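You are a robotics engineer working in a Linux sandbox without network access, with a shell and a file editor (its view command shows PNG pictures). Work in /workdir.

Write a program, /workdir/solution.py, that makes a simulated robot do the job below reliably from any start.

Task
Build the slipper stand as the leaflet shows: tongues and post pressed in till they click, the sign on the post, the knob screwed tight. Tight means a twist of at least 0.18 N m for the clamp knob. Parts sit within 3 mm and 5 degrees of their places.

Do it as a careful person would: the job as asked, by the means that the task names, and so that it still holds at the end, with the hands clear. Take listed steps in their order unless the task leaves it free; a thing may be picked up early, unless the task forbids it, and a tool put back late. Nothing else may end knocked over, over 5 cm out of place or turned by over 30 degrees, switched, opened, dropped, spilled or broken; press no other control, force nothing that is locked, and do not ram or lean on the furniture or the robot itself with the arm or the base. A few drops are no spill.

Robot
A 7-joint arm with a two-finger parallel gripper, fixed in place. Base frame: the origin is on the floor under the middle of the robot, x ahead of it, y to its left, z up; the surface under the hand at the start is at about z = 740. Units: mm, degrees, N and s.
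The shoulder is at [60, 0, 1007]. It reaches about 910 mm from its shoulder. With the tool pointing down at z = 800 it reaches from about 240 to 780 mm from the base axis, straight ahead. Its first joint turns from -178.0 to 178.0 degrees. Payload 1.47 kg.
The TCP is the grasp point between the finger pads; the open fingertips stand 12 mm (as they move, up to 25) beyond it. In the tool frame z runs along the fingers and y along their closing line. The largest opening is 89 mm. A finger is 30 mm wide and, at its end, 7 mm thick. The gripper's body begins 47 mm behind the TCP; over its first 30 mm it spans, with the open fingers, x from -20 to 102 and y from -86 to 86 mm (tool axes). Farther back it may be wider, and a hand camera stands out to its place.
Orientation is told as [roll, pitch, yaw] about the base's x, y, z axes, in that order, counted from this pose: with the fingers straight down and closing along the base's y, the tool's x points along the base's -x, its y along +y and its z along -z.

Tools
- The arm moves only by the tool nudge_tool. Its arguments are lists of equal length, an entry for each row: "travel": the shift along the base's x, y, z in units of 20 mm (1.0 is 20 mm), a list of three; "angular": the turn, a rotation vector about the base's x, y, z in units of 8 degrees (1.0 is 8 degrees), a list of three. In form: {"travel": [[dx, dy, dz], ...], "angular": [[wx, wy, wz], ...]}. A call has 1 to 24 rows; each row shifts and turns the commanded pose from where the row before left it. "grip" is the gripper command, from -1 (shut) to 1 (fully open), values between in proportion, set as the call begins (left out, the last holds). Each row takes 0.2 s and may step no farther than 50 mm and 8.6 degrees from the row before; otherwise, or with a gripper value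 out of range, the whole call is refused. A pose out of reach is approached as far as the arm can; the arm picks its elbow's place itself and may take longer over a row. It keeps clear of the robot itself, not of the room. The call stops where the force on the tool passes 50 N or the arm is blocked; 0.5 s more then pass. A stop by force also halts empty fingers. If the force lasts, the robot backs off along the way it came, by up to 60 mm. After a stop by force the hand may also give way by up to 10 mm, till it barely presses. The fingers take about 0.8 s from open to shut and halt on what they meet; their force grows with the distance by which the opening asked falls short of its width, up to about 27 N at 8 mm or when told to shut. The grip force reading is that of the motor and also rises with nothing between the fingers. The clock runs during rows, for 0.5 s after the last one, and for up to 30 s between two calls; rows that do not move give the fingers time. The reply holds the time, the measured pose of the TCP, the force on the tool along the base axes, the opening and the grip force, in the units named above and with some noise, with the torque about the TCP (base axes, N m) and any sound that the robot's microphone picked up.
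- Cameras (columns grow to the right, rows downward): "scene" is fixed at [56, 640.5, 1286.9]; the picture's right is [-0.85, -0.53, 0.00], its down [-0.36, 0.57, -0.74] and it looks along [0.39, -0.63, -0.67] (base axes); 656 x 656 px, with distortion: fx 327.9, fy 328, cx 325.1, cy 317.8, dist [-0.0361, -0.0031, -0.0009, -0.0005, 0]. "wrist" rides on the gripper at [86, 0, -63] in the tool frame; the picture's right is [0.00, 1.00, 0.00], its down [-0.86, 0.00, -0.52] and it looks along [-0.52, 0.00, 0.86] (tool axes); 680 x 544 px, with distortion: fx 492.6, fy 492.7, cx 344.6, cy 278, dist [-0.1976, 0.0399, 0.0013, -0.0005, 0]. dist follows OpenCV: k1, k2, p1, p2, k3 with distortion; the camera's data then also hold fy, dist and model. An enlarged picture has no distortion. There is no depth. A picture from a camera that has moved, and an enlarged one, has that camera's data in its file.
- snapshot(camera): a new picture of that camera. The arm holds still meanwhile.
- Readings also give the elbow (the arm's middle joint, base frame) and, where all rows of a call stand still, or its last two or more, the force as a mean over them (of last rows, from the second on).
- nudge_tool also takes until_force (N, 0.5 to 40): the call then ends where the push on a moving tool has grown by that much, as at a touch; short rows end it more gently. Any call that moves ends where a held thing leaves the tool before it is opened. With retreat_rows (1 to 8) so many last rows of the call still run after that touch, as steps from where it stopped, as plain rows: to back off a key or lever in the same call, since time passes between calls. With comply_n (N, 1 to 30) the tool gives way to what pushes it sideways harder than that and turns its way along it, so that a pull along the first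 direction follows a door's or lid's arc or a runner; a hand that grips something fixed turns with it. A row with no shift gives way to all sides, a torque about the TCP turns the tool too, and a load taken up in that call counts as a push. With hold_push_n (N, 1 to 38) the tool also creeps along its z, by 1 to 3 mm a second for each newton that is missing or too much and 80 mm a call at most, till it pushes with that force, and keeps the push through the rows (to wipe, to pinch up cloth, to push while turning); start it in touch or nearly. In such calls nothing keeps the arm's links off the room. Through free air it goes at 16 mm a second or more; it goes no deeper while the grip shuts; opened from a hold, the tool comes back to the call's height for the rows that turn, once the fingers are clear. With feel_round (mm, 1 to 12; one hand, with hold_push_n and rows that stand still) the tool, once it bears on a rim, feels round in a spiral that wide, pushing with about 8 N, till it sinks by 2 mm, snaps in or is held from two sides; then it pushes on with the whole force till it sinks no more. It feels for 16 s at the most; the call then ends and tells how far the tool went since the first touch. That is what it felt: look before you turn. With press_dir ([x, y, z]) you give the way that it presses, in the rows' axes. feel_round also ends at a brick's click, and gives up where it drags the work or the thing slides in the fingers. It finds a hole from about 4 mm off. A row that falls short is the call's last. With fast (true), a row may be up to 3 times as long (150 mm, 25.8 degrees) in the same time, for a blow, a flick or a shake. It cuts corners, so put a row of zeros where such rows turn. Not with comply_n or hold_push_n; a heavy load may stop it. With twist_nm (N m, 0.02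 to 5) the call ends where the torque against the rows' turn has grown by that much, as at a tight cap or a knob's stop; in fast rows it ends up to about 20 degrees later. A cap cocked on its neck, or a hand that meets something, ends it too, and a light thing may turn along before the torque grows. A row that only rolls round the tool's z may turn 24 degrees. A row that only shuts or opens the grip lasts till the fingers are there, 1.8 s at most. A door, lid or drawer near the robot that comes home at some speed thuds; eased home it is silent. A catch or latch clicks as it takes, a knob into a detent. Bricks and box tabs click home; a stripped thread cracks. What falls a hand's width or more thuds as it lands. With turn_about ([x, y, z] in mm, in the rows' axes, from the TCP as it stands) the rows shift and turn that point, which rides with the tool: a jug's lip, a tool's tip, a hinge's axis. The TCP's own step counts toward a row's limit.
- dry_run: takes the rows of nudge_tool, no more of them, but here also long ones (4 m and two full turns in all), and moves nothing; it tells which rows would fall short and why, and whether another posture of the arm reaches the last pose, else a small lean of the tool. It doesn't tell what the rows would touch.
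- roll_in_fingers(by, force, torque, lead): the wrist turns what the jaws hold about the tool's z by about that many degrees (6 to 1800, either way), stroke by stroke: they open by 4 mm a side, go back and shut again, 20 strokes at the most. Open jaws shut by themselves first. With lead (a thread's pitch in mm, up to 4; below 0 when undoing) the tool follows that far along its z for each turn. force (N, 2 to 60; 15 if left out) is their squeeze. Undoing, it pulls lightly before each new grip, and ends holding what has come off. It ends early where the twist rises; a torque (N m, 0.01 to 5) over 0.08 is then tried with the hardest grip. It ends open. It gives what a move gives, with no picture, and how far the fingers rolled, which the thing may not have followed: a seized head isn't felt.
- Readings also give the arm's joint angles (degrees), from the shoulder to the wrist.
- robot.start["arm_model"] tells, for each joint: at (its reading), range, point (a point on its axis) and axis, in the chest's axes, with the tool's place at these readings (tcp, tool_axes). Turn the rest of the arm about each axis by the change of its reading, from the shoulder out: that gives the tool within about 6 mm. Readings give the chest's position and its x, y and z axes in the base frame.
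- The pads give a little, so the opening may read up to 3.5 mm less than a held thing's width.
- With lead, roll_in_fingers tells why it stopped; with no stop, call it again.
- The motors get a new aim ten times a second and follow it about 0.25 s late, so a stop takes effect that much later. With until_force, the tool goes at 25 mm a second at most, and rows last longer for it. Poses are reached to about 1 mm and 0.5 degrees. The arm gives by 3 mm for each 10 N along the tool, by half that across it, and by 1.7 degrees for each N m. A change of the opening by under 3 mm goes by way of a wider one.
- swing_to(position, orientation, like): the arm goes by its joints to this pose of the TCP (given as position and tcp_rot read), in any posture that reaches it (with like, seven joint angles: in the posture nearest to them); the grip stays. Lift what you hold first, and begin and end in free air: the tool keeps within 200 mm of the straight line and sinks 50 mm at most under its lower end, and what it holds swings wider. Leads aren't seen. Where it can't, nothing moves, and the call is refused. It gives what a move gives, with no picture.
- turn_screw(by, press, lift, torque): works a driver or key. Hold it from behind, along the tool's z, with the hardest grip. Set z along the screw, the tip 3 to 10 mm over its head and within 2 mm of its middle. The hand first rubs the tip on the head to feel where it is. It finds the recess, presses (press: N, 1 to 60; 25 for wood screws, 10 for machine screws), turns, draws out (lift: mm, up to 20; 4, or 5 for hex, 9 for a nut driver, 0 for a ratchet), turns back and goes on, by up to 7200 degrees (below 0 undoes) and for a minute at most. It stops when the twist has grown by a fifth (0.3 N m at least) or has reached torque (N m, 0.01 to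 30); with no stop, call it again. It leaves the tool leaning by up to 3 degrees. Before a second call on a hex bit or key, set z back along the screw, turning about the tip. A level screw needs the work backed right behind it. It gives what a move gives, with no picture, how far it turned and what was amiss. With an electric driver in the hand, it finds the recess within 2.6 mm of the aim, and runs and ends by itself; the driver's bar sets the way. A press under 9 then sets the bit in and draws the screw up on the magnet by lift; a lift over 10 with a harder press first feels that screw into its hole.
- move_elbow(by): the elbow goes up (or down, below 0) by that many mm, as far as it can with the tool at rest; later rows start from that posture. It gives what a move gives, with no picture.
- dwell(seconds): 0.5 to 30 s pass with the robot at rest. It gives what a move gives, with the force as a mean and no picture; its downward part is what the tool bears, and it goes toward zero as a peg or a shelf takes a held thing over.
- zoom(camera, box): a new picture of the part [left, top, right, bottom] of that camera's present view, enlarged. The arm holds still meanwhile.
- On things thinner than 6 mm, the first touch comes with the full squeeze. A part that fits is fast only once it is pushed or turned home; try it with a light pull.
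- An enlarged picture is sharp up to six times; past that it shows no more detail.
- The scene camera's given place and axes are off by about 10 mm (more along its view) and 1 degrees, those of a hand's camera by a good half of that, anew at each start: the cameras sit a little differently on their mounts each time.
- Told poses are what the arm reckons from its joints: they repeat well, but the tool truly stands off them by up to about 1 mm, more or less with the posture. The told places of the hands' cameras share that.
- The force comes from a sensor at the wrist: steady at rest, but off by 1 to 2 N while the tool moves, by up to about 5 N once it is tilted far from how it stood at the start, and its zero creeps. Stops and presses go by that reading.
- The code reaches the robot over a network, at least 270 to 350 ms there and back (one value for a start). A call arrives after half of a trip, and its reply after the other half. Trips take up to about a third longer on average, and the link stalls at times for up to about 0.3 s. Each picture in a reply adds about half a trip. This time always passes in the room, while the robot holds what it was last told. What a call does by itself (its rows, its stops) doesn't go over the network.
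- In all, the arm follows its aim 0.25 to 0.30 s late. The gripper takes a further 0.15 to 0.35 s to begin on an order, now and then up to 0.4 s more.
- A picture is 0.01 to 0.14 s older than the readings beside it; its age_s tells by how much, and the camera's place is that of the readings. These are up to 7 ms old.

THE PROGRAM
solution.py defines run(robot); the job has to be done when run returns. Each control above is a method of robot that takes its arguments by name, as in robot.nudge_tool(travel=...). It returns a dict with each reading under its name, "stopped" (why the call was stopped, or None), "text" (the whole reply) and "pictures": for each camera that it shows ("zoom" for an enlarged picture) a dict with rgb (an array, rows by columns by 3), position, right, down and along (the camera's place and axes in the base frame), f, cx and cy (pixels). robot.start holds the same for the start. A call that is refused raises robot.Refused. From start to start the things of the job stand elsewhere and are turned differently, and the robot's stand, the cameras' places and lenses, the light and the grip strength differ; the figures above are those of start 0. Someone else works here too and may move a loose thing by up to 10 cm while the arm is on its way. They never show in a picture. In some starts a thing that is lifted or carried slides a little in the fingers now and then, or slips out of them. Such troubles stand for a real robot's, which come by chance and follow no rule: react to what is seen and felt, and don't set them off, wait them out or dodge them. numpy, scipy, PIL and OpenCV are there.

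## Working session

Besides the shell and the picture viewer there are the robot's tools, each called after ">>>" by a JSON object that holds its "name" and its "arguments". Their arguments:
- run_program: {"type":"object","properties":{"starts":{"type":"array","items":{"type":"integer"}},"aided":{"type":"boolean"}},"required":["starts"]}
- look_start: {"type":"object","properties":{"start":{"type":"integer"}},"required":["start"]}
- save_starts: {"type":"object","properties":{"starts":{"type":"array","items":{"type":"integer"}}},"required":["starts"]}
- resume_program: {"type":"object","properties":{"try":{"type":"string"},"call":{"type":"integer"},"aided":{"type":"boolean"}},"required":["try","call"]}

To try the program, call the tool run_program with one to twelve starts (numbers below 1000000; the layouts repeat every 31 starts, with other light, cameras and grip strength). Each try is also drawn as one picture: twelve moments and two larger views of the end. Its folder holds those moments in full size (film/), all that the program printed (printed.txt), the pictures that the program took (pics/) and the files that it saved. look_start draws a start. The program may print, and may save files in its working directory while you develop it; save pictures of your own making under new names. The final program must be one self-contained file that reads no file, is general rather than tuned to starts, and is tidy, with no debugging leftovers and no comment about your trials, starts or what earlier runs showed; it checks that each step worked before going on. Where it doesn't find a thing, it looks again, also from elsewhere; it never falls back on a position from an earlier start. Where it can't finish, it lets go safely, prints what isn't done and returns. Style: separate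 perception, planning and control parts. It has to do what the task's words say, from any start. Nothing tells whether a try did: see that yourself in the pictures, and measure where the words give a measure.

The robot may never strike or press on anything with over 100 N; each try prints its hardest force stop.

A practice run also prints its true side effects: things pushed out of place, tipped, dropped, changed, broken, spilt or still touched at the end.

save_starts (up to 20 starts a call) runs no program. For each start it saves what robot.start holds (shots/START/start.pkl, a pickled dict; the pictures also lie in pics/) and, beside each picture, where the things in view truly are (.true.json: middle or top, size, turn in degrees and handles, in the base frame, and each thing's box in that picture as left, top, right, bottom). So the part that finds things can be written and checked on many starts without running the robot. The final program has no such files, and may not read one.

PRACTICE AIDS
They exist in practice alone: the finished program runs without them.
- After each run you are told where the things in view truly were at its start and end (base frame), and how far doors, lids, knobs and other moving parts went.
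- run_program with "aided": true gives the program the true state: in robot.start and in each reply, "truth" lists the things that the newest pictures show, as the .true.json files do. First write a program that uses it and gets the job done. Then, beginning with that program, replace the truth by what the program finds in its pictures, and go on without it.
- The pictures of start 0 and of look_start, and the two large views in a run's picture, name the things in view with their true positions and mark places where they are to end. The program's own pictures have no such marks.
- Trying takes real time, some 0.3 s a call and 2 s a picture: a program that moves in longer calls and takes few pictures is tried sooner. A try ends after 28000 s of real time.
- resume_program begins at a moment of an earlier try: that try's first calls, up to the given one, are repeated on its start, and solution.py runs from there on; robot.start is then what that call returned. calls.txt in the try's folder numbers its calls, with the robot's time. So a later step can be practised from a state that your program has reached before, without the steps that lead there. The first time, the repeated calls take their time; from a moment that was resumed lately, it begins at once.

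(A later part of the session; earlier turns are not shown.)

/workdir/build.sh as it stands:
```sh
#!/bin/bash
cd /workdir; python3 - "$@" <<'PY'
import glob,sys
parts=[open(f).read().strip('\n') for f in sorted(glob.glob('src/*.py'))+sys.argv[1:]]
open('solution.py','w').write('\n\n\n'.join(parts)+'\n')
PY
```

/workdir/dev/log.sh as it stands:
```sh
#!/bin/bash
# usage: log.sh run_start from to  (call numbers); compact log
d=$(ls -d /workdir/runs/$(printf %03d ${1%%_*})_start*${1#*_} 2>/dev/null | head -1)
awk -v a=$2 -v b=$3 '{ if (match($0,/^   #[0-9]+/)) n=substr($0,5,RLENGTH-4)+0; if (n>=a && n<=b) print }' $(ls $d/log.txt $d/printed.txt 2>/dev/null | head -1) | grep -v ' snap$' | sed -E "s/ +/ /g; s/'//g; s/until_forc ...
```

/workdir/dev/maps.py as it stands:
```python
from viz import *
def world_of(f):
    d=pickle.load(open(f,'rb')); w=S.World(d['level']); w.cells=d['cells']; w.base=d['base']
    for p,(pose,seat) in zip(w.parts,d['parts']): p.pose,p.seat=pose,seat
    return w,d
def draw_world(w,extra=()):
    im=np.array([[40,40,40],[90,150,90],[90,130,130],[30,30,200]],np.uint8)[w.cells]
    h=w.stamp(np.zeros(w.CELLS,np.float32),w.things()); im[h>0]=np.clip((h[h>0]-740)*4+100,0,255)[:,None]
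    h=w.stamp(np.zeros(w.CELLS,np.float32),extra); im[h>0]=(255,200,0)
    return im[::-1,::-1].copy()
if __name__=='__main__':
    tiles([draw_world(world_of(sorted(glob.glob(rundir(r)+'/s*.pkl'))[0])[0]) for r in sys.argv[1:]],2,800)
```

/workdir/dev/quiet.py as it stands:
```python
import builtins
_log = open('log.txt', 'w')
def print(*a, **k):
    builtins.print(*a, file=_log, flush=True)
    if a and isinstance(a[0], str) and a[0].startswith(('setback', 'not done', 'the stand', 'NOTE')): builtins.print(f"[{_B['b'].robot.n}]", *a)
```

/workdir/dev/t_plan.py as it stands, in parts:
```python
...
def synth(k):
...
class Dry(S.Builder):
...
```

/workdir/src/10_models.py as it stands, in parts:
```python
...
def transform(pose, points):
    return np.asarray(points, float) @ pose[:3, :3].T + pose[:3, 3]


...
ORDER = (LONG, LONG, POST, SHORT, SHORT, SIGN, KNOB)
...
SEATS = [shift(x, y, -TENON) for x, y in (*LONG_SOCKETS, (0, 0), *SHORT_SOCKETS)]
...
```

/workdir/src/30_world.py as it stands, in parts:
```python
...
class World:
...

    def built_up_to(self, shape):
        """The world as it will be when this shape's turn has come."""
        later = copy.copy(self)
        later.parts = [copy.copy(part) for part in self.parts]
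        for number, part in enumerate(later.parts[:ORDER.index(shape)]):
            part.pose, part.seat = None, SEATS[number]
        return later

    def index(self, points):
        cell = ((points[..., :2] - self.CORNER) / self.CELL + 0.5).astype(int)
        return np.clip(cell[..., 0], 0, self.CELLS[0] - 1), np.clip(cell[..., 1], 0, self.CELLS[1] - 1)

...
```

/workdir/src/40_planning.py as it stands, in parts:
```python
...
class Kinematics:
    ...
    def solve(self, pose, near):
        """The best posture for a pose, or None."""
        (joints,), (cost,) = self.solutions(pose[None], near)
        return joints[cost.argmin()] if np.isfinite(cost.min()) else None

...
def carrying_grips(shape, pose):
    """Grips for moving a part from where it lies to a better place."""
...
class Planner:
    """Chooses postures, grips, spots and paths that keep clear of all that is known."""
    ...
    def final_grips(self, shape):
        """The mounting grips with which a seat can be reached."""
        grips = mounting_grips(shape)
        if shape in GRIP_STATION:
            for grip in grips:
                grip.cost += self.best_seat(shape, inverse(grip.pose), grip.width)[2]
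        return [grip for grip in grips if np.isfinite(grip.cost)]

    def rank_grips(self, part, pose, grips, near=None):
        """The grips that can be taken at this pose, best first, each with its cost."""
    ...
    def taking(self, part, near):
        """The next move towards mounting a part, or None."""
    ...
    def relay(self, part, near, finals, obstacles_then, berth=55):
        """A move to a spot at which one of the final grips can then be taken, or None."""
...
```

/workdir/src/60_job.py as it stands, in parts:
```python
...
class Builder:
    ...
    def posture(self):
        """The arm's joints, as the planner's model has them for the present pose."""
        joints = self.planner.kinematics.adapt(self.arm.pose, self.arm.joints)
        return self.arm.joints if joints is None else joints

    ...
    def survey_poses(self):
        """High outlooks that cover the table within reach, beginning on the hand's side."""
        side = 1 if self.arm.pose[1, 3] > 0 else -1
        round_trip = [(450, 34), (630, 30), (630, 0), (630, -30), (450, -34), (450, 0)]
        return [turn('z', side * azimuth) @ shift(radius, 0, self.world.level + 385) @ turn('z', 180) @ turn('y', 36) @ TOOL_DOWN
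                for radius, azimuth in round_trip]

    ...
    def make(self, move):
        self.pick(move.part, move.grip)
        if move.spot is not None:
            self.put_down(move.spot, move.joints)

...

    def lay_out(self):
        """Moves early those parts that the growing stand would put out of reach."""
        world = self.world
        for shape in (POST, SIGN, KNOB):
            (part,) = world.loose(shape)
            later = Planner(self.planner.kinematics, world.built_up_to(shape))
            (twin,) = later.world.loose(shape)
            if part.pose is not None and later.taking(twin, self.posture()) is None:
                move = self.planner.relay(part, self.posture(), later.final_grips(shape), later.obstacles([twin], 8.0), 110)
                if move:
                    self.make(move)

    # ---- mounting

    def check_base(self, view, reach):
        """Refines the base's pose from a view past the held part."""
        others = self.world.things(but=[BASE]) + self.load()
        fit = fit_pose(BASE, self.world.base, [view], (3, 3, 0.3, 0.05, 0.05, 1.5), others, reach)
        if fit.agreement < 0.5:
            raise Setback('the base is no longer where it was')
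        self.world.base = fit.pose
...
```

```bash
cd /workdir; cat dev/t_plan.py; ls runs | tail -20; nproc
```

```text
from maps import *
import time
def truth(k):
    out={}
    for f in glob.glob(f'/workdir/shots/{k}/pics/*.true.json'):
        for t in json.load(open(f))['things']: out[(t['name'],tuple(t['centre']))]=t
    return list(out.values())
def pose_of(t,sh):
    R=S.turn('z',t['yaw'])@(S.FLAT if t['tilt']>45 else np.eye(4))
    return S.shift(*t['centre'])@R@S.shift(*-sh.middle)
def synth(k):
    w=S.World(740.); T=truth(k); w.cells[:]=w.UNSEEN
    X,Y=np.indices(w.CELLS)*w.CELL+w.CORNER[:,None,None]
    ys=[t['centre'][1] for t in T if 'tongue' in t['name']]; lf=[t for t in T if 'leaflet' in t['name']]
    ymin=lf[0]['centre'][1]-255 if lf else min(ys)-200
    w.cells[(X>255)&(X<1020)&(Y>ymin)&(Y<750)]=w.FREE
    for t in T:
        sh=next((SH[n] for n,m in NAMES.items() if m in t['name']),None)
        if sh is S.BASE: w.base=pose_of(t,sh)
        elif sh: next(p for p in w.parts if p.shape is sh and p.pose is None).pose=pose_of(t,sh)
        elif 'leaflet' in t['name']: w.cells[(X>t['centre'][0]-98)&(abs(Y-t['centre'][1])<205)]=w.TAKEN
        else: w.cells[(abs(X-t['centre'][0])<max(t['size'][:2])/2)&(abs(Y-t['centre'][1])<max(t['size'][:2])/2)]=w.TAKEN
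    tl=[t['centre'] for t in T if 'nine' in t['name']]
    if tl:
        for i,j in ((0,0),(0,1),(0,2),(1,0),(1,1),(1,2),(2,1),(2,2)): w.cells[(abs(X-tl[0][0]-75*i)<24)&(abs(Y-tl[0][1]-75*j)<22)]=w.TAKEN
        w.cells[(X>tl[0][0]-10)&(Y>tl[0][1]+200)]=w.TAKEN
    if not lf:
        bx,by=w.base[:2,3]; far=max(S.transform(p.pose,p.shape.corners)[:,0].max() for p in w.parts if p.pose is not None and p.pose[1,3]<by+60)
        w.cells[(X>max(far+12,785))&(abs(Y-(by-285))<205)]=w.TAKEN
    return w,pickle.load(open(f'/workdir/shots/{k}/start.pkl','rb')),bool(lf),bool(tl)
class FakeArm:
    def __init__(s,b,start): s.joints=np.radians(start['joint angles']); s.pose=b.planner.kinematics.forward(s.joints)[0][0]; s.opening=88.
    def straight(s,*a): return False
class Dry(S.Builder):
    def __init__(s,w,start):
        s.world=w; s.planner=S.Planner(S.Kinematics(start),w); s.arm=FakeArm(s,start); s.held=None; s.log=[]; s.spots=[]
    def travel(s,goal,like=None):
        p=s.planner.path(s.arm.pose,s.arm.joints,goal,s.skin(),like)
        if p is None: raise S.Setback(f'no path held={s.held and s.held.shape.name} {s.arm.pose[:3,3].round()} {goal[:3,3].round()} {goal[:3,2].round(1)}')
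        s.arm.pose=goal; s.arm.joints=s.planner.kinematics.converge(goal[None],[p[1][1]])[0][0]
    def pick(s,part,grip):
        s.arm.opening=min(s.arm.opening,grip.opening); s.travel(S.shift(z=45)@grip.on(part.pose),grip.joints); s.was=S.transform(part.pose,part.shape.middle)
        s.arm.pose=S.shift(z=30)@grip.on(part.pose); s.held,s.in_hand,part.pose=part,S.inverse(grip.pose),None; s.arm.opening=grip.width; s.grip=grip
    def put_down(s,spot,j):
        s.travel(S.shift(z=35)@spot@S.inverse(s.in_hand),j); s.held.pose=spot; s.spots.append((s.held.shape,spot))
        s.log.append(f'{s.held.shape.name[0]}>{np.linalg.norm(S.transform(spot,s.held.shape.middle)-s.was):.0f}'+(f'(c{s.grip.cost:.1f},o{s.grip.opening-s.grip.width:.0f})' if s.grip.cost>1 or s.grip.opening-s.grip.width<20 else '')); s.held=None
    def search(s,shape): pass
    def inspect(s,part): pass
    def take_aim(s,reach): pass
    def check_seat(s,*a): pass
    def hover(s,seat,h):
        s.arm.pose=s.tool_for(seat); j,ok=s.planner.kinematics.converge(s.arm.pose[None],[s.arm.joints]); s.arm.joints=j[0]
        s.log.append(f'{s.held.shape.name[0].upper()}{"*" if 0.8<s.arm.pose[2,2]*-1<0.9 else ""}{s.planner.kinematics.strain(j)[0]:.1f}'+('' if ok[0] else '!!'))
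        s.held.seat=seat; s.held=None; s.arm.opening+=18; s.arm.pose=s.arm.pose@S.shift(z=-55); s.arm.joints=s.planner.kinematics.converge(s.arm.pose[None],[s.arm.joints])[0][0]; raise StopIteration
def sim(k):
    w,start,lf,tl=synth(k); b=Dry(w,start); t=time.time(); w0=draw_world(w)
    if any(p.pose is None for p in w.parts): b.log.append('MISSING')
    try:
        b.arm.pose=b.survey_poses()[-1]; b.arm.joints=b.planner.kinematics.solve(b.arm.pose,None)
        b.lay_out()
        for sh in S.ORDER:
            try: b.mount(sh)
            except StopIteration: pass
    except S.Setback as e: b.log.append('FAIL '+str(e))
    h=w.stamp(np.zeros(w.CELLS,np.float32),b.spots)[::-1,::-1]; w0[h>0]=w0[h>0]//2+np.array([127,100,0],np.uint8); cv2.putText(w0,str(k),(10,40),0,1.4,(0,255,255),3)
    return f'{k} '+' '.join(b.log)+f' {time.time()-t:.0f}s',w0
if __name__=='__main__':
    from multiprocessing import Pool
    ks=[int(a) for a in sys.argv[1:]] or range(31)
    with Pool(2) as P: R=P.map(sim,ks,1)
    print('\n'.join(r[0] for r in R)); tiles([r[1][:,100:760] for r in R],6 if len(R)>12 else 3,270 if len(R)>12 else 500)
004_start6
005_start6
006_start6
007_start6
008_start6
009_start6
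010_start6
011_start6
012_start6
013_start6
014_start6
015_start6
016_start31
016_start32
016_start33
016_start37
017_start32
018_start0
018_start1
018_start2
2
```

```bash
cd /workdir; python3 - <<'E'
import re
p='src/30_world.py'; s=open(p).read()
a=s.index('    def built_up_to'); b=s.index('    def index(')
s=s[:a]+'''    def just_before(self, part):
        """The world as it will be when a part's turn has come, and that part's double in it."""
        later = copy.copy(self)
        later.parts = [copy.copy(other) for other in self.parts]
        double = later.parts[self.parts.index(part)]
        for other, seat in zip(later.parts, SEATS):
            if other is not double and ORDER.index(other.shape) <= ORDER.index(part.shape):
                other.pose, other.seat = None, seat
        return later, double

'''+s[b:]
open(p,'w').write(s)
p='src/60_job.py'; s=open(p).read()
a=s.index('    def lay_out'); b=s.index('    # ---- mounting')
s=s[:a]+'''    def lay_out(self):
        """Moves early those parts that the growing stand would put out of reach."""
        for part in self.world.parts:
            world, double = self.world.just_before(part)
            later = Planner(self.planner.kinematics, world)
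            if part.pose is not None and later.taking(double, self.posture()) is None:
                finals, obstacles = later.final_grips(part.shape), later.obstacles([double], 8.0)
                move = self.planner.relay(part, self.posture(), finals, obstacles, berth=110)
                if move:
                    self.make(move)

'''+s[b:]
open(p,'w').write(s)
E
./build.sh; cd dev; OMP_NUM_THREADS=1 python3 t_plan.py 13 0 4 6; cd ..; ./build.sh dev/hooks.py dev/quiet.py
```

```text
13 l>224 L0.9 l>96 L2.8 p>306 P2.4 s>123 S2.2 FAIL there is no way to take the short tongue 22s
0 p>269(c1.5,o26) l>133 L0.4 l>168 L0.4 P0.9 s>99 S2.1 s>117 S2.2 S0.0 K0.0 25s
4 l>239 L1.1 l>443(c0.3,o9) L1.2 p>418 P*6.8 s>213 S*0.8 s>103 S7.8 S0.0 K0.0 26s
6 l>105 L0.0 l>128 L0.0 P0.0 s>53 S0.0 s>50 S0.0 S0.0 K0.0 22s
```

```bash
cd /workdir/dev; cat > t_dbg.py <<'E'
from t_plan import *
w,start,lf,tl=synth(13); b=Dry(w,start)
b.arm.pose=b.survey_poses()[-1]; b.arm.joints=b.planner.kinematics.solve(b.arm.pose,None)
for part in w.parts:
    world,double=w.just_before(part); later=S.Planner(b.planner.kinematics,world)
    m=later.taking(double,b.posture())
    print(part.shape.name,S.transform(part.pose,part.shape.middle).round(), m and round(m.cost,1), [round(g.cost,1) for g in later.final_grips(part.shape)], len(later.rank_grips(double,double.pose,S.carrying_grips(part.shape,part.pose))), len(b.planner.rank_grips(part,part.pose,S.carrying_grips(part.shape,part.pose))))
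print(w.base.round(2))
E
OMP_NUM_THREADS=1 python3 t_dbg.py; OMP_NUM_THREADS=1 python3 t_plan.py 13
```

```text
long tongue [678. 240. 746.] 6.6 [np.float64(0.9), np.float64(2.0)] 14 14
long tongue [ 648. -197.  746.] 6.2 [np.float64(2.0), np.float64(4.1)] 16 16
post [745.   0. 749.] 7.1 [np.float64(2.4), np.float64(7.3)] 66 120
short tongue [ 680. -303.  746.] 5.7 [np.float64(2.2), np.float64(1.4)] 12 12
short tongue [578. 164. 746.] None [np.float64(5.5), np.float64(4.2)] 0 0
sign [403.  22. 758.] 1.4 [0.0, 0.0] 36 36
knob [ 520. -214.  754.] 0.6 [0.0, 0.0, 0.0, 0.0, 0.0, 0.0, 0.0, 0.0, 0.0, 0.0, 0.0, 0.0] 66 70
[[ -0.09   1.     0.   606.  ]
 [ -1.    -0.09   0.    -1.  ]
 [  0.     0.     1.   766.  ]
 [  0.     0.     0.     1.  ]]multiprocessing.pool.RemoteTraceback: 
"""
Traceback (most recent call last):
  File "/workdir/dev/t_plan.py", line 62, in sim
    try: b.mount(sh)
         ~~~~~~~^^^^
  File "/workdir/solution.py", line 1772, in g
    print('==', name, getattr(a[0], 'name', '') if a else '', 'at call', self.robot.n); save_state(self)
                                                                         ^^^^^^^^^^
AttributeError: 'Dry' object has no attribute 'robot'
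"""

The above exception was the direct cause of the following exception:

Traceback (most recent call last):
  File "/workdir/dev/t_plan.py", line 70, in <module>
    with Pool(2) as P: R=P.map(sim,ks,1)
                         ~~~~~^^^^^^^^^^
AttributeError: 'Dry' object has no attribute 'robot'
```

View /workdir/pics/a.png

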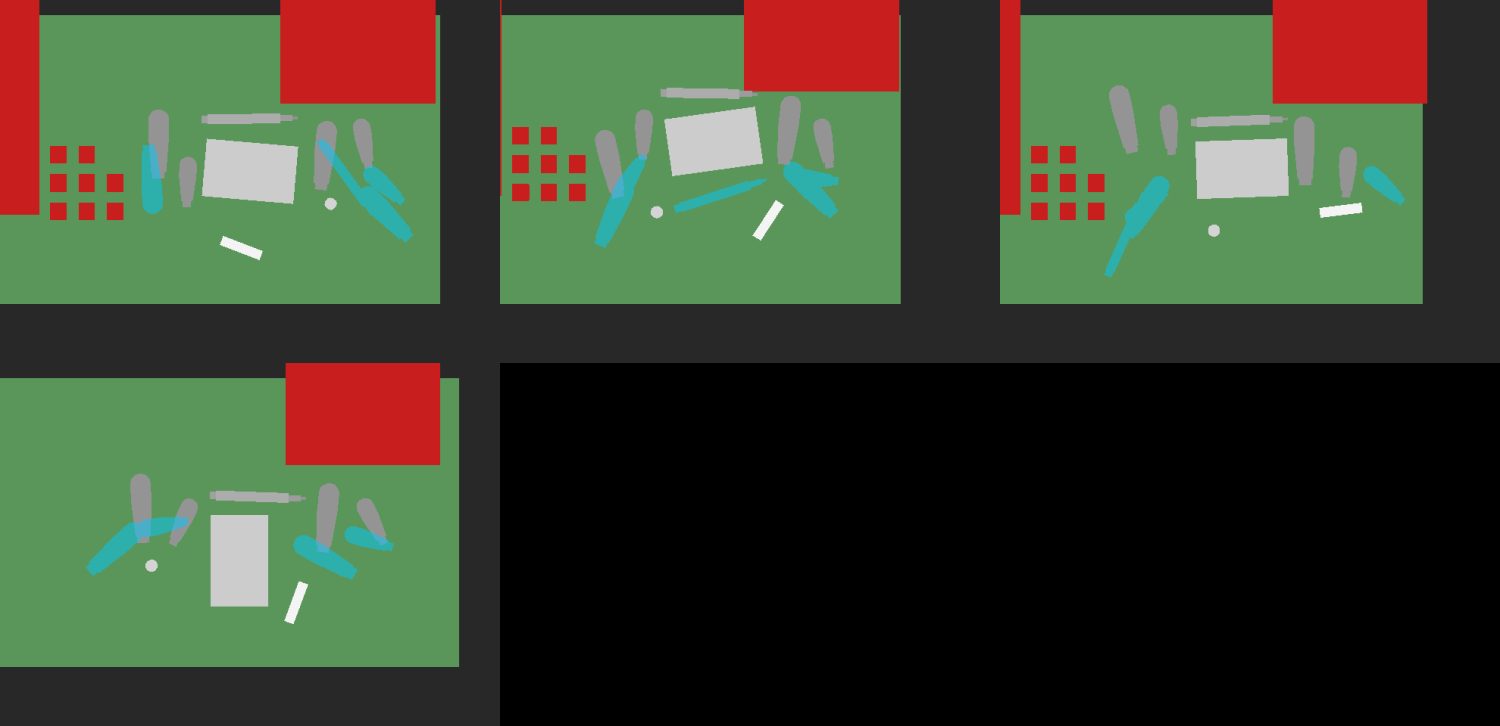

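>>> {"name": "run_program", "arguments": {"starts": [40,41,42,43,45,46], "aided": true}}

```text
start 40: the program ran to its end; ended at 468 s after 229 calls; force stops 0; side effects: none; picture: runs/019_start40/film.png
truly, at the start (base frame, mm): slipper stand base middle [436.0, -59.0, 753.0], turned -62.0 degrees; slipper sign middle [623.0, -114.0, 758.0], turned -114.0 degrees; short tongue middle [549.0, -371.0, 746.0], turned -97.0 degrees; short tongue middle [669.0, 60.0, 746.0], turned -86.0 degrees; long tongue middle [700.0, 162.0, 746.0], turned -73.0 degrees; long tongue middle [618.0, -278.0, 746.0], turned -76.0 degrees; stand post middle [755.0, -111.0, 749.0], turned -180.0 degrees; clamp knob middle [379.0, 157.0, 754.0], turned 14.0 degrees
truly, at the end (base frame, mm): slipper stand base middle [436.0, -59.0, 753.0], turned -62.0 degrees; slipper sign middle [623.0, -114.0, 758.0], turned -114.0 degrees; short tongue middle [430.0, -137.0, 815.0], turned -61.0 degrees; short tongue middle [369.0, -20.0, 815.0], turned -61.0 degrees; long tongue middle [443.0, 19.0, 840.0], turned 117.0 degrees; long tongue middle [504.0, -98.0, 840.0], turned 116.0 degrees; stand post middle [436.0, -59.0, 876.0], turned -62.0 degrees; clamp knob middle [379.0, 157.0, 754.0], turned 14.0 degrees
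[216] setback: there is no clear path
[217] setback: there is no clear path
[218] setback: there is no clear path
[219] setback: there is no clear path
[220] setback: there is no clear path
[221] setback: there is no clear path
[222] setback: there is no clear path
[222] setback: there is no clear path
[223] setback: there is no clear path
[224] setback: there is no clear path
[225] setback: there is no clear path
[226] setback: there is no clear path
[227] setback: there is no clear path
[228] setback: there is no clear path
[228] not done: mounting the sign, mounting the knob, tightening the knob

start 41: the program ran to its end; ended at 423 s after 211 calls; force stops 0; side effects: none; picture: runs/019_start41/film.png
truly, at the start (base frame, mm): slipper stand base middle [595.0, 1.0, 753.0], turned -92.0 degrees; slipper sign middle [440.0, -25.0, 758.0], turned 99.0 degrees; short tongue middle [646.0, -319.0, 746.0], turned -99.0 degrees; short tongue middle [665.0, 170.0, 746.0], turned -90.0 degrees; long tongue middle [609.0, 255.0, 746.0], turned -78.0 degrees; long tongue middle [588.0, -187.0, 746.0], turned -73.0 degrees; stand post middle [768.0, 40.0, 749.0], turned 180.0 degrees; clamp knob middle [733.0, 331.0, 754.0], turned 95.0 degrees; small nine tile middle [500.0, 355.0, 749.0], turned -78.0 degrees; small two tile middle [575.0, 355.0, 749.0], turned -65.0 degrees; small zero tile middle [500.0, 430.0, 749.0], turned -155.0 degrees; small six tile middle [575.0, 430.0, 749.0], turned -105.0 degrees; small seven tile middle [500.0, 500.0, 749.0], turned -70.0 degrees; per sack tile middle [650.0, 420.0, 748.0], turned -110.0 degrees; small one tile middle [575.0, 500.0, 749.0], turned -98.0 degrees
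truly, at the end (base frame, mm): slipper stand base middle [595.0, 1.0, 753.0], turned -92.0 degrees; slipper sign middle [440.0, -25.0, 758.0], turned 99.0 degrees; short tongue middle [646.0, -319.0, 746.0], turned -99.0 degrees; short tongue middle [665.0, 170.0, 746.0], turned -90.0 degrees; long tongue middle [634.0, -67.0, 840.0], turned -93.0 degrees; long tongue middle [639.0, 65.0, 840.0], turned -93.0 degrees; stand post middle [452.0, -248.0, 749.0], turned 123.0 degrees; clamp knob middle [733.0, 331.0, 754.0], turned 95.0 degrees
[139] setback: the base is no longer where it was
[178] setback: the base is no longer where it was
[187] setback: there is no clear path
[190] setback: there is no clear path
[193] setback: there is no clear path
[196] setback: there is no clear path
[199] setback: there is no clear path
[209] not done: mounting the post, mounting the short tongue, mounting the short tongue, mounting the sign, mounting the knob, tightening the knob

start 42: the program ran to its end; ended at 786 s after 362 calls; force stops 0; side effects: none; picture: runs/019_start42/film.png
truly, at the start (base frame, mm): slipper stand base middle [571.0, -27.0, 753.0], turned 19.0 degrees; slipper sign middle [444.0, -236.0, 758.0], turned 69.0 degrees; short tongue middle [594.0, -293.0, 746.0], turned -63.0 degrees; short tongue middle [606.0, 126.0, 746.0], turned -91.0 degrees; long tongue middle [738.0, 269.0, 746.0], turned -107.0 degrees; long tongue middle [640.0, -188.0, 746.0], turned -87.0 degrees; stand post middle [755.0, -7.0, 749.0], turned -179.0 degrees; clamp knob middle [471.0, 138.0, 754.0], turned -61.0 degrees
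truly, at the end (base frame, mm): slipper stand base middle [570.0, -27.0, 753.0], turned 19.0 degrees; slipper sign middle [444.0, -236.0, 758.0], turned 69.0 degrees; short tongue middle [594.0, -293.0, 746.0], turned -63.0 degrees; short tongue middle [606.0, 126.0, 746.0], turned -91.0 degrees; long tongue middle [494.0, -9.0, 840.0], turned 18.0 degrees; long tongue middle [619.0, 34.0, 840.0], turned 19.0 degrees; stand post middle [571.0, -210.0, 749.0], turned 132.0 degrees; clamp knob middle [471.0, 138.0, 754.0], turned -61.0 degrees
[153] setback: the post does not click in
[186] setback: the base is no longer where it was
[219] setback: the base is no longer where it was
[252] setback: the base is no longer where it was
[285] setback: the base is no longer where it was
[318] setback: the base is no longer where it was
[351] setback: the base is no longer where it was
[362] not done: mounting the post, mounting the short tongue, mounting the short tongue, mounting the sign, mounting the knob, tightening the knob

start 43: the program ran to its end; ended at 830 s after 406 calls; force stops 0; side effects: none; picture: runs/019_start43/film.png
truly, at the start (base frame, mm): slipper stand base middle [456.0, 10.0, 753.0], turned -117.0 degrees; slipper sign middle [598.0, -336.0, 758.0], turned -90.0 degrees; short tongue middle [733.0, -343.0, 746.0], turned -110.0 degrees; short tongue middle [674.0, 110.0, 746.0], turned -111.0 degrees; long tongue middle [712.0, 204.0, 746.0], turned -94.0 degrees; long tongue middle [720.0, -245.0, 746.0], turned -90.0 degrees; stand post middle [715.0, -84.0, 749.0], turned 155.0 degrees; clamp knob middle [712.0, 285.0, 754.0], turned -17.0 degrees; small nine tile middle [550.0, 305.0, 749.0], turned -78.0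 degrees; small zero tile middle [550.0, 380.0, 749.0], turned -155.0 degrees; small two tile middle [625.0, 305.0, 749.0], turned -65.0 degrees; small six tile middle [625.0, 380.0, 749.0], turned -105.0 degrees; small seven tile middle [550.0, 450.0, 749.0], turned -70.0 degrees
truly, at the end (base frame, mm): slipper stand base middle [456.0, 10.0, 753.0], turned -117.0 degrees; slipper sign middle [619.0, -154.0, 752.0], turned -113.0 degrees; short tongue middle [388.0, -30.0, 815.0], turned -118.0 degrees; short tongue middle [448.0, 88.0, 815.0], turned -119.0 degrees; long tongue middle [463.0, -68.0, 840.0], turned 63.0 degrees; long tongue middle [523.0, 49.0, 840.0], turned 64.0 degrees; stand post middle [456.0, 10.0, 876.0], turned -118.0 degrees; clamp knob middle [712.0, 285.0, 754.0], turned -17.0 degrees
[38] setback: the long tongue slipped out of the fingers
[93] setback: the long tongue is no longer where it was
[133] setback: the long tongue slipped out of the fingers
[216] setback: there is no clear path
[325] setback: the sign slipped out of the fingers
[339] setback: there is no way to take the sign
[352] setback: there is no way to take the sign
[365] setback: there is no way to take the sign
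[378] setback: there is no way to take the sign
[391] setback: there is no way to take the sign
[404] setback: there is no way to take the sign
[405] not done: mounting the sign, mounting the knob, tightening the knob

start 45: the program ran to its end; ended at 390 s after 173 calls; force stops 0; side effects: none; picture: runs/019_start45/film.png
truly, at the start (base frame, mm): slipper stand base middle [579.0, -8.0, 753.0], turned -1.0 degrees; slipper sign middle [411.0, -127.0, 758.0], turned 7.0 degrees; short tongue middle [529.0, -301.0, 746.0], turned -64.0 degrees; short tongue middle [634.0, 164.0, 746.0], turned -77.0 degrees; long tongue middle [677.0, 262.0, 746.0], turned -80.0 degrees; long tongue middle [636.0, -188.0, 746.0], turned -85.0 degrees; stand post middle [765.0, -22.0, 749.0], turned -179.0 degrees; clamp knob middle [381.0, 126.0, 754.0], turned 54.0 degrees; small nine tile middle [500.0, 355.0, 749.0], turned -78.0 degrees; small two tile middle [575.0, 355.0, 749.0], turned -65.0 degrees; small zero tile middle [500.0, 430.0, 749.0], turned -155.0 degrees
truly, at the end (base frame, mm): slipper stand base middle [579.0, -8.0, 753.0], turned -1.0 degrees; slipper sign middle [411.0, -127.0, 758.0], turned 7.0 degrees; short tongue middle [529.0, -301.0, 746.0], turned -64.0 degrees; short tongue middle [634.0, 164.0, 746.0], turned -77.0 degrees; long tongue middle [677.0, 262.0, 746.0], turned -80.0 degrees; long tongue middle [646.0, 32.0, 840.0], turned -1.0 degrees; stand post middle [765.0, -22.0, 749.0], turned -179.0 degrees; clamp knob middle [381.0, 126.0, 754.0], turned 54.0 degrees
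[69] setback: the long tongue is no longer where it was
[86] setback: the long tongue is no longer where it was
[103] setback: the long tongue is no longer where it was
[120] setback: the long tongue is no longer where it was
[137] setback: the long tongue is no longer where it was
[154] setback: the long tongue is no longer where it was
[171] setback: the long tongue is no longer where it was
[173] not done: mounting the long tongue, mounting the post, mounting the short tongue, mounting the short tongue, mounting the sign, mounting the knob, tightening the knob

start 46: the program ran to its end; ended at 1316 s after 456 calls; force stops 0; side effects: none; picture: runs/019_start46/film.png
truly, at the start (base frame, mm): slipper stand base middle [503.0, 20.0, 753.0], turned 3.0 degrees; slipper sign middle [481.0, -304.0, 758.0], turned 113.0 degrees; short tongue middle [621.0, -291.0, 746.0], turned -100.0 degrees; short tongue middle [731.0, 183.0, 746.0], turned -86.0 degrees; long tongue middle [574.0, 267.0, 746.0], turned -86.0 degrees; long tongue middle [685.0, -195.0, 746.0], turned -88.0 degrees; stand post middle [729.0, -3.0, 749.0], turned -180.0 degrees; clamp knob middle [497.0, -181.0, 754.0], turned 160.0 degrees; small nine tile middle [500.0, 355.0, 749.0], turned -78.0 degrees; small zero tile middle [500.0, 430.0, 749.0], turned -155.0 degrees; small two tile middle [575.0, 355.0, 749.0], turned -65.0 degrees; small seven tile middle [500.0, 500.0, 749.0], turned -70.0 degrees; small six tile middle [575.0, 430.0, 749.0], turned -105.0 degrees
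truly, at the end (base frame, mm): slipper stand base middle [503.0, 21.0, 753.0], turned 4.0 degrees; slipper sign middle [503.0, 21.0, 974.0], turned -174.0 degrees; short tongue middle [572.0, -17.0, 815.0], turned 4.0 degrees; short tongue middle [440.0, -26.0, 815.0], turned 4.0 degrees; long tongue middle [566.0, 67.0, 840.0], turned -176.0 degrees; long tongue middle [434.0, 58.0, 840.0], turned 5.0 degrees; stand post middle [503.0, 21.0, 876.0], turned 4.0 degrees; clamp knob middle [503.0, 21.0, 1006.0], turned -180.0 degrees
[160] setback: the post does not click in
[221] setback: the post does not click in
[268] setback: the post does not come over its place
[456] the stand is built
```

```bash
cd /workdir; dev/log.sh 19_42 112 153 210
```

```text
 #112 n9 {uf: 5} [751.1, -10.0, 770.3] [-0.3, 48.2, -90.4] mf: [0.09, 0.35, 0.02] w: 50.0 q: [-16.3, 80.0, 3.0, 30.6, 43.2, 86.7, -114.6] 
 #113 n1 {grip: -1.0} [750.8, -9.9, 770.2] [-0.4, 48.3, -90.7] mf: [0.0, 0.15, 0.07] w: 24.0 q: [-16.3, 79.2, 2.9, 32.2, 43.4, 86.1, -114.9] 
 #114 n5 [750.6, -9.7, 800.2] [-0.4, 48.3, -90.7] mf: [-0.01, 0.29, -0.73] w: 24.0 q: [-16.4, 74.6, 3.0, 35.8, 43.3, 86.7, -114.1] 
== plug at call 114
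 #115 n4 [751.1, -9.9, 830.1] [-0.4, 48.3, -90.7] mf: [-0.05, 0.28, -0.81] w: 24.0 q: [-16.7, 72.0, 3.3, 35.9, 43.0, 88.5, -112.4] 
 #116 swing0 [708.2, -32.6, 868.9] [-41.3, 21.0, -153.5] force: [0.1, -0.1, -1.2] w: 24.0 q: [-17.5, 57.2, 0.3, 54.1, 41.3, 89.4, -60.2] 
 #117 swing0 [647.0, -46.6, 903.7] [-39.3, -19.9, 166.9] force: [0.1, 0.2, -0.5] w: 24.0 q: [-19.4, 42.9, 0.3, 71.6, 36.8, 89.8, -7.2] 
 #118 swing0 [569.7, -53.1, 930.1] [0.3, -41.8, 105.5] force: [-0.2, 0.2, -1.2] w: 24.0 q: [-20.7, 28.8, -0.3, 88.6, 32.4, 90.7, 45.5] 
 fit feel_out post d [-2.85 2.48 -1.26 1.12 1.38 -0.06] seen 0.42 agree 0.97
 fit check_base base d [-0.5 2.53 0.02 0. -0. 1.98] seen 0.10 agree 0.83
 #120 n5 {uf: 8} [570.1, -49.6, 902.6] [-1.8, -40.9, 108.5] mf: [-0.21, 0.09, -0.83] w: 24.0 q: [-20.1, 29.7, 0.0, 91.4, 32.1, 86.4, 42.0] 
 fit feel_out post d [-0.16 -0.23 -0.31 -0.11 0.07 -0.09] seen 0.43 agree 0.95
 fit check_base base d [ 0.44 0.7 -0.01 -0. 0. 0.18] seen 0.13 agree 0.76
 #122 n12 {uf: 6.0} [569.9, -48.9, 896.0] [-1.8, -40.9, 108.6] force: [-0.2, 0.4, 0.3] w: 24.0 q: [-20.0, 30.1, 0.0, 91.9, 32.2, 85.7, 41.5] STOPPED
 #123 n4 {hold_push_n: 10, feel_round: 3, press_dir: [0, 0, -1]} [569.5, -50.3, 893.5] [-2.8, -41.1, 112.4] mf: [-0.37, 0.12, 6.95] w: 24.0 q: [-20.0, 31.4, 0.2, 90.2, 31.2, 87.2, 39.1] the tool went since the 
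 #124 n6 {uf: 8} [567.5, -50.6, 898.8] [-2.1, -41.1, 111.9] mf: [-0.08, 0.25, -0.92] w: 24.0 q: [-20.0, 30.9, 0.1, 90.0, 30.9, 88.0, 39.7] 
 #125 n4 {uf: 8} [570.0, -48.4, 903.0] [-2.1, -41.1, 109.7] mf: [-0.03, 0.17, -0.77] w: 24.0 q: [-19.9, 30.0, 0.0, 90.9, 32.0, 87.1, 41.3] 
 fit feel_out post d [-0.58 0.66 2.44 0.33 0.21 -0.08] seen 0.42 agree 0.94
 fit check_base base d [-0.19 0.01 -0.07 -0. 0. 0.04] seen 0.14 agree 0.67
 #127 n4 {uf: 8} [570.0, -49.9, 900.8] [-2.2, -40.6, 109.3] mf: [0.06, 0.19, -0.82] w: 24.0 q: [-19.8, 29.7, -0.2, 91.7, 32.0, 86.1, 41.3] 
 fit feel_out post d [ 0.02 0.27 0.3 -0.02 -0.04 -0.03] seen 0.42 agree 0.93
 fit check_base base d [ 0.19 0.34 0.06 0. -0. 0.12] seen 0.13 agree 0.72
 #129 n13 {uf: 6.0} [570.4, -48.2, 893.8] [-2.2, -40.6, 109.3] force: [-0.2, 0.2, 0.5] w: 24.0 q: [-19.7, 30.2, -0.1, 92.1, 32.2, 85.3, 41.0] STOPPED
 #130 n4 {hold_push_n: 10, feel_round: 3, press_dir: [0, 0, -1]} [568.5, -47.5, 891.5] [-2.6, -40.3, 110.1] mf: [-0.31, 0.26, 7.12] w: 24.0 q: [-19.4, 29.9, -0.3, 92.8, 32.0, 84.7, 40.2] the tool went since the
 #131 n6 {uf: 8} [567.4, -46.2, 895.6] [-2.0, -40.4, 110.8] mf: [-0.11, 0.14, -0.76] w: 24.0 q: [-19.2, 30.0, -0.2, 91.9, 31.3, 86.1, 40.4] 
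 #132 n4 {uf: 8} [570.4, -49.5, 900.2] [-1.8, -40.9, 109.7] mf: [-0.29, 0.38, -0.85] w: 24.0 q: [-19.6, 30.4, -0.3, 90.7, 31.8, 86.9, 41.2] 
 fit feel_out post d [-0.08 -0.15 2.02 0.32 0.06 -0.12] seen 0.41 agree 0.99
 fit check_base base d [-0.06 -0.2 0.11 0. 0. -0.11] seen 0.13 agree 0.69
 #134 n13 {uf: 6.0} [571.1, -48.5, 891.2] [-1.9, -40.9, 109.7] force: [-0.3, 0.5, 0.8] w: 24.0 q: [-19.5, 31.1, -0.3, 91.0, 31.9, 86.0, 40.7] STOPPED
 #135 n4 {hold_push_n: 10, feel_round: 3, press_dir: [0, 0, -1]} [570.2, -48.3, 888.9] [-2.5, -40.4, 111.0] mf: [-0.7, 0.24, 7.22] w: 24.0 q: [-19.2, 30.9, -0.4, 91.5, 31.6, 85.4, 39.7] the tool went since the 
 #136 n9 {uf: 13.0} [570.9, -47.7, 877.2] [-2.8, -41.1, 112.2] force: [-0.6, -0.5, 16.2] w: 24.0 q: [-19.4, 32.7, -0.1, 90.9, 31.7, 85.3, 38.3] 
 #137 n9 {uf: 8} [568.7, -46.4, 888.8] [-2.4, -40.8, 111.9] mf: [-0.09, 0.38, -0.59] w: 24.0 q: [-19.3, 31.3, -0.2, 91.1, 31.4, 86.2, 39.2] 
 #138 n4 {uf: 8} [569.6, -48.6, 898.2] [-2.2, -40.3, 110.1] mf: [-0.14, 0.43, -0.51] w: 24.0 q: [-19.3, 29.9, -0.5, 91.6, 31.7, 86.1, 40.8] 
 fit feel_out post d [ 0.02 -1.77 1.46 -0.41 0.04 -0.08] seen 0.41 agree 0.61
 fit feel_out post d [ 0.03 -0.29 5.32 0.97 0.02 -0.14] seen 0.39 agree 0.69
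 fit check_base base d [ 0.11 -0.01 -0.1 -0. -0. -0.01] seen 0.14 agree 0.68
 #140 n4 {uf: 8} [569.8, -46.6, 893.4] [-1.7, -39.4, 109.3] mf: [0.07, 0.27, -0.55] w: 24.0 q: [-18.6, 29.5, -0.7, 92.7, 31.5, 84.5, 41.3] 
 fit feel_out post d [-0.12 -2.31 -3.17 -1.9 0.04 -0.05] seen 0.40 agree 0.62
 fit feel_out post d [-0.11 -0.27 5.35 -0.14 0.01 -0.02] seen 0.38 agree 0.80
 fit check_base base d [-0.04 0.07 0.08 0. 0. -0.07] seen 0.14 agree 0.68
 #142 n4 {uf: 8} [569.2, -46.3, 888.1] [-2.4, -39.5, 109.7] mf: [-0.18, 0.05, -0.32] w: 24.0 q: [-18.7, 29.6, -0.6, 93.5, 31.8, 83.5, 40.5] 
 fit feel_out post d [ 0.1 -0.81 3.76 -0.85 -0.01 0.04] seen 0.37 agree 0.95
 fit check_base base d [-0.06 0.01 -0.06 -0. 0. 0.01] seen 0.13 agree 0.66
 #144 n4 {uf: 8} [569.8, -47.1, 884.1] [-2.0, -40.4, 109.5] mf: [-0.27, 0.16, -0.52] w: 24.0 q: [-19.1, 30.7, -0.5, 92.7, 32.1, 84.2, 40.3] 
 fit feel_out post d [-0.45 -0.26 0.29 -0.36 0.11 -0.01] seen 0.37 agree 0.93
 fit check_base base d [-0.19 0.06 0.1 0. 0. 0.05] seen 0.13 agree 0.67
 #146 n13 {uf: 6.0} [569.1, -46.2, 877.1] [-2.0, -40.4, 109.5] force: [0.0, 0.3, 0.7] w: 24.0 q: [-19.0, 31.1, -0.5, 93.2, 32.2, 83.5, 39.9] STOPPED
 #147 n4 {hold_push_n: 10, feel_round: 3, press_dir: [0, 0, -1]} [570.7, -45.8, 874.6] [-1.8, -40.3, 114.5] mf: [-1.05, -0.05, 7.23] w: 24.0 q: [-18.5, 33.7, -0.1, 89.2, 29.7, 86.4, 37.7] the tool went since th
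 #148 n6 {uf: 8} [570.1, -43.9, 879.2] [-2.5, -40.3, 114.0] mf: [-0.35, 0.25, -0.78] w: 24.0 q: [-18.6, 32.5, -0.1, 90.5, 30.5, 85.8, 38.0] 
 #149 n5 {uf: 8} [569.5, -47.9, 883.6] [-2.4, -40.9, 109.9] mf: [-0.22, 0.4, -0.65] w: 24.0 q: [-19.2, 31.0, -0.6, 92.5, 32.4, 84.6, 39.8] 
 fit feel_out post d [-0.26 0.72 2.33 0.63 0.22 0.03] seen 0.36 agree 0.96
 fit check_base base d [-0.22 -0.48 -0.1 -0. 0. -0.12] seen 0.13 agree 0.65
 #151 n14 {uf: 6.0} [569.9, -48.3, 874.7] [-2.4, -40.9, 109.9] force: [-0.2, -0.1, 0.8] w: 24.0 q: [-19.2, 31.8, -0.6, 92.8, 32.5, 83.7, 39.2] STOPPED
 #152 n4 {hold_push_n: 10, feel_round: 3, press_dir: [0, 0, -1]} [570.6, -46.1, 872.3] [-1.8, -40.3, 112.2] mf: [-0.88, 0.15, 7.17] w: 24.0 q: [-18.5, 33.0, -0.5, 90.9, 30.9, 84.9, 38.6] the tool went since the
 #153 n6 {uf: 8} [569.9, -44.1, 877.1] [-2.2, -40.8, 112.4] mf: [-0.23, -0.09, -0.57] w: 24.0 q: [-18.7, 32.5, -0.4, 91.1, 31.3, 85.3, 38.6] 
setback: the post does not click in
== recover at call 153
```

```bash
cd /workdir/dev; cat v.py; python3 v.py 19_42 2 800 119 121
```

```text
# usage: v.py run cols width n[l] ...   (l = labels)
from viz import *
run,cols,w=sys.argv[1],int(sys.argv[2]),int(sys.argv[3]); ims=[]
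for a in sys.argv[4:]:
    v=load(run,int(a.rstrip('lr'))); im=draw(v) if a.endswith('r') else show(v,a.endswith('l')); cv2.putText(im,a,(5,25),0,.9,(0,255,255),2); ims.append(im)
tiles(ims,cols,w)
```

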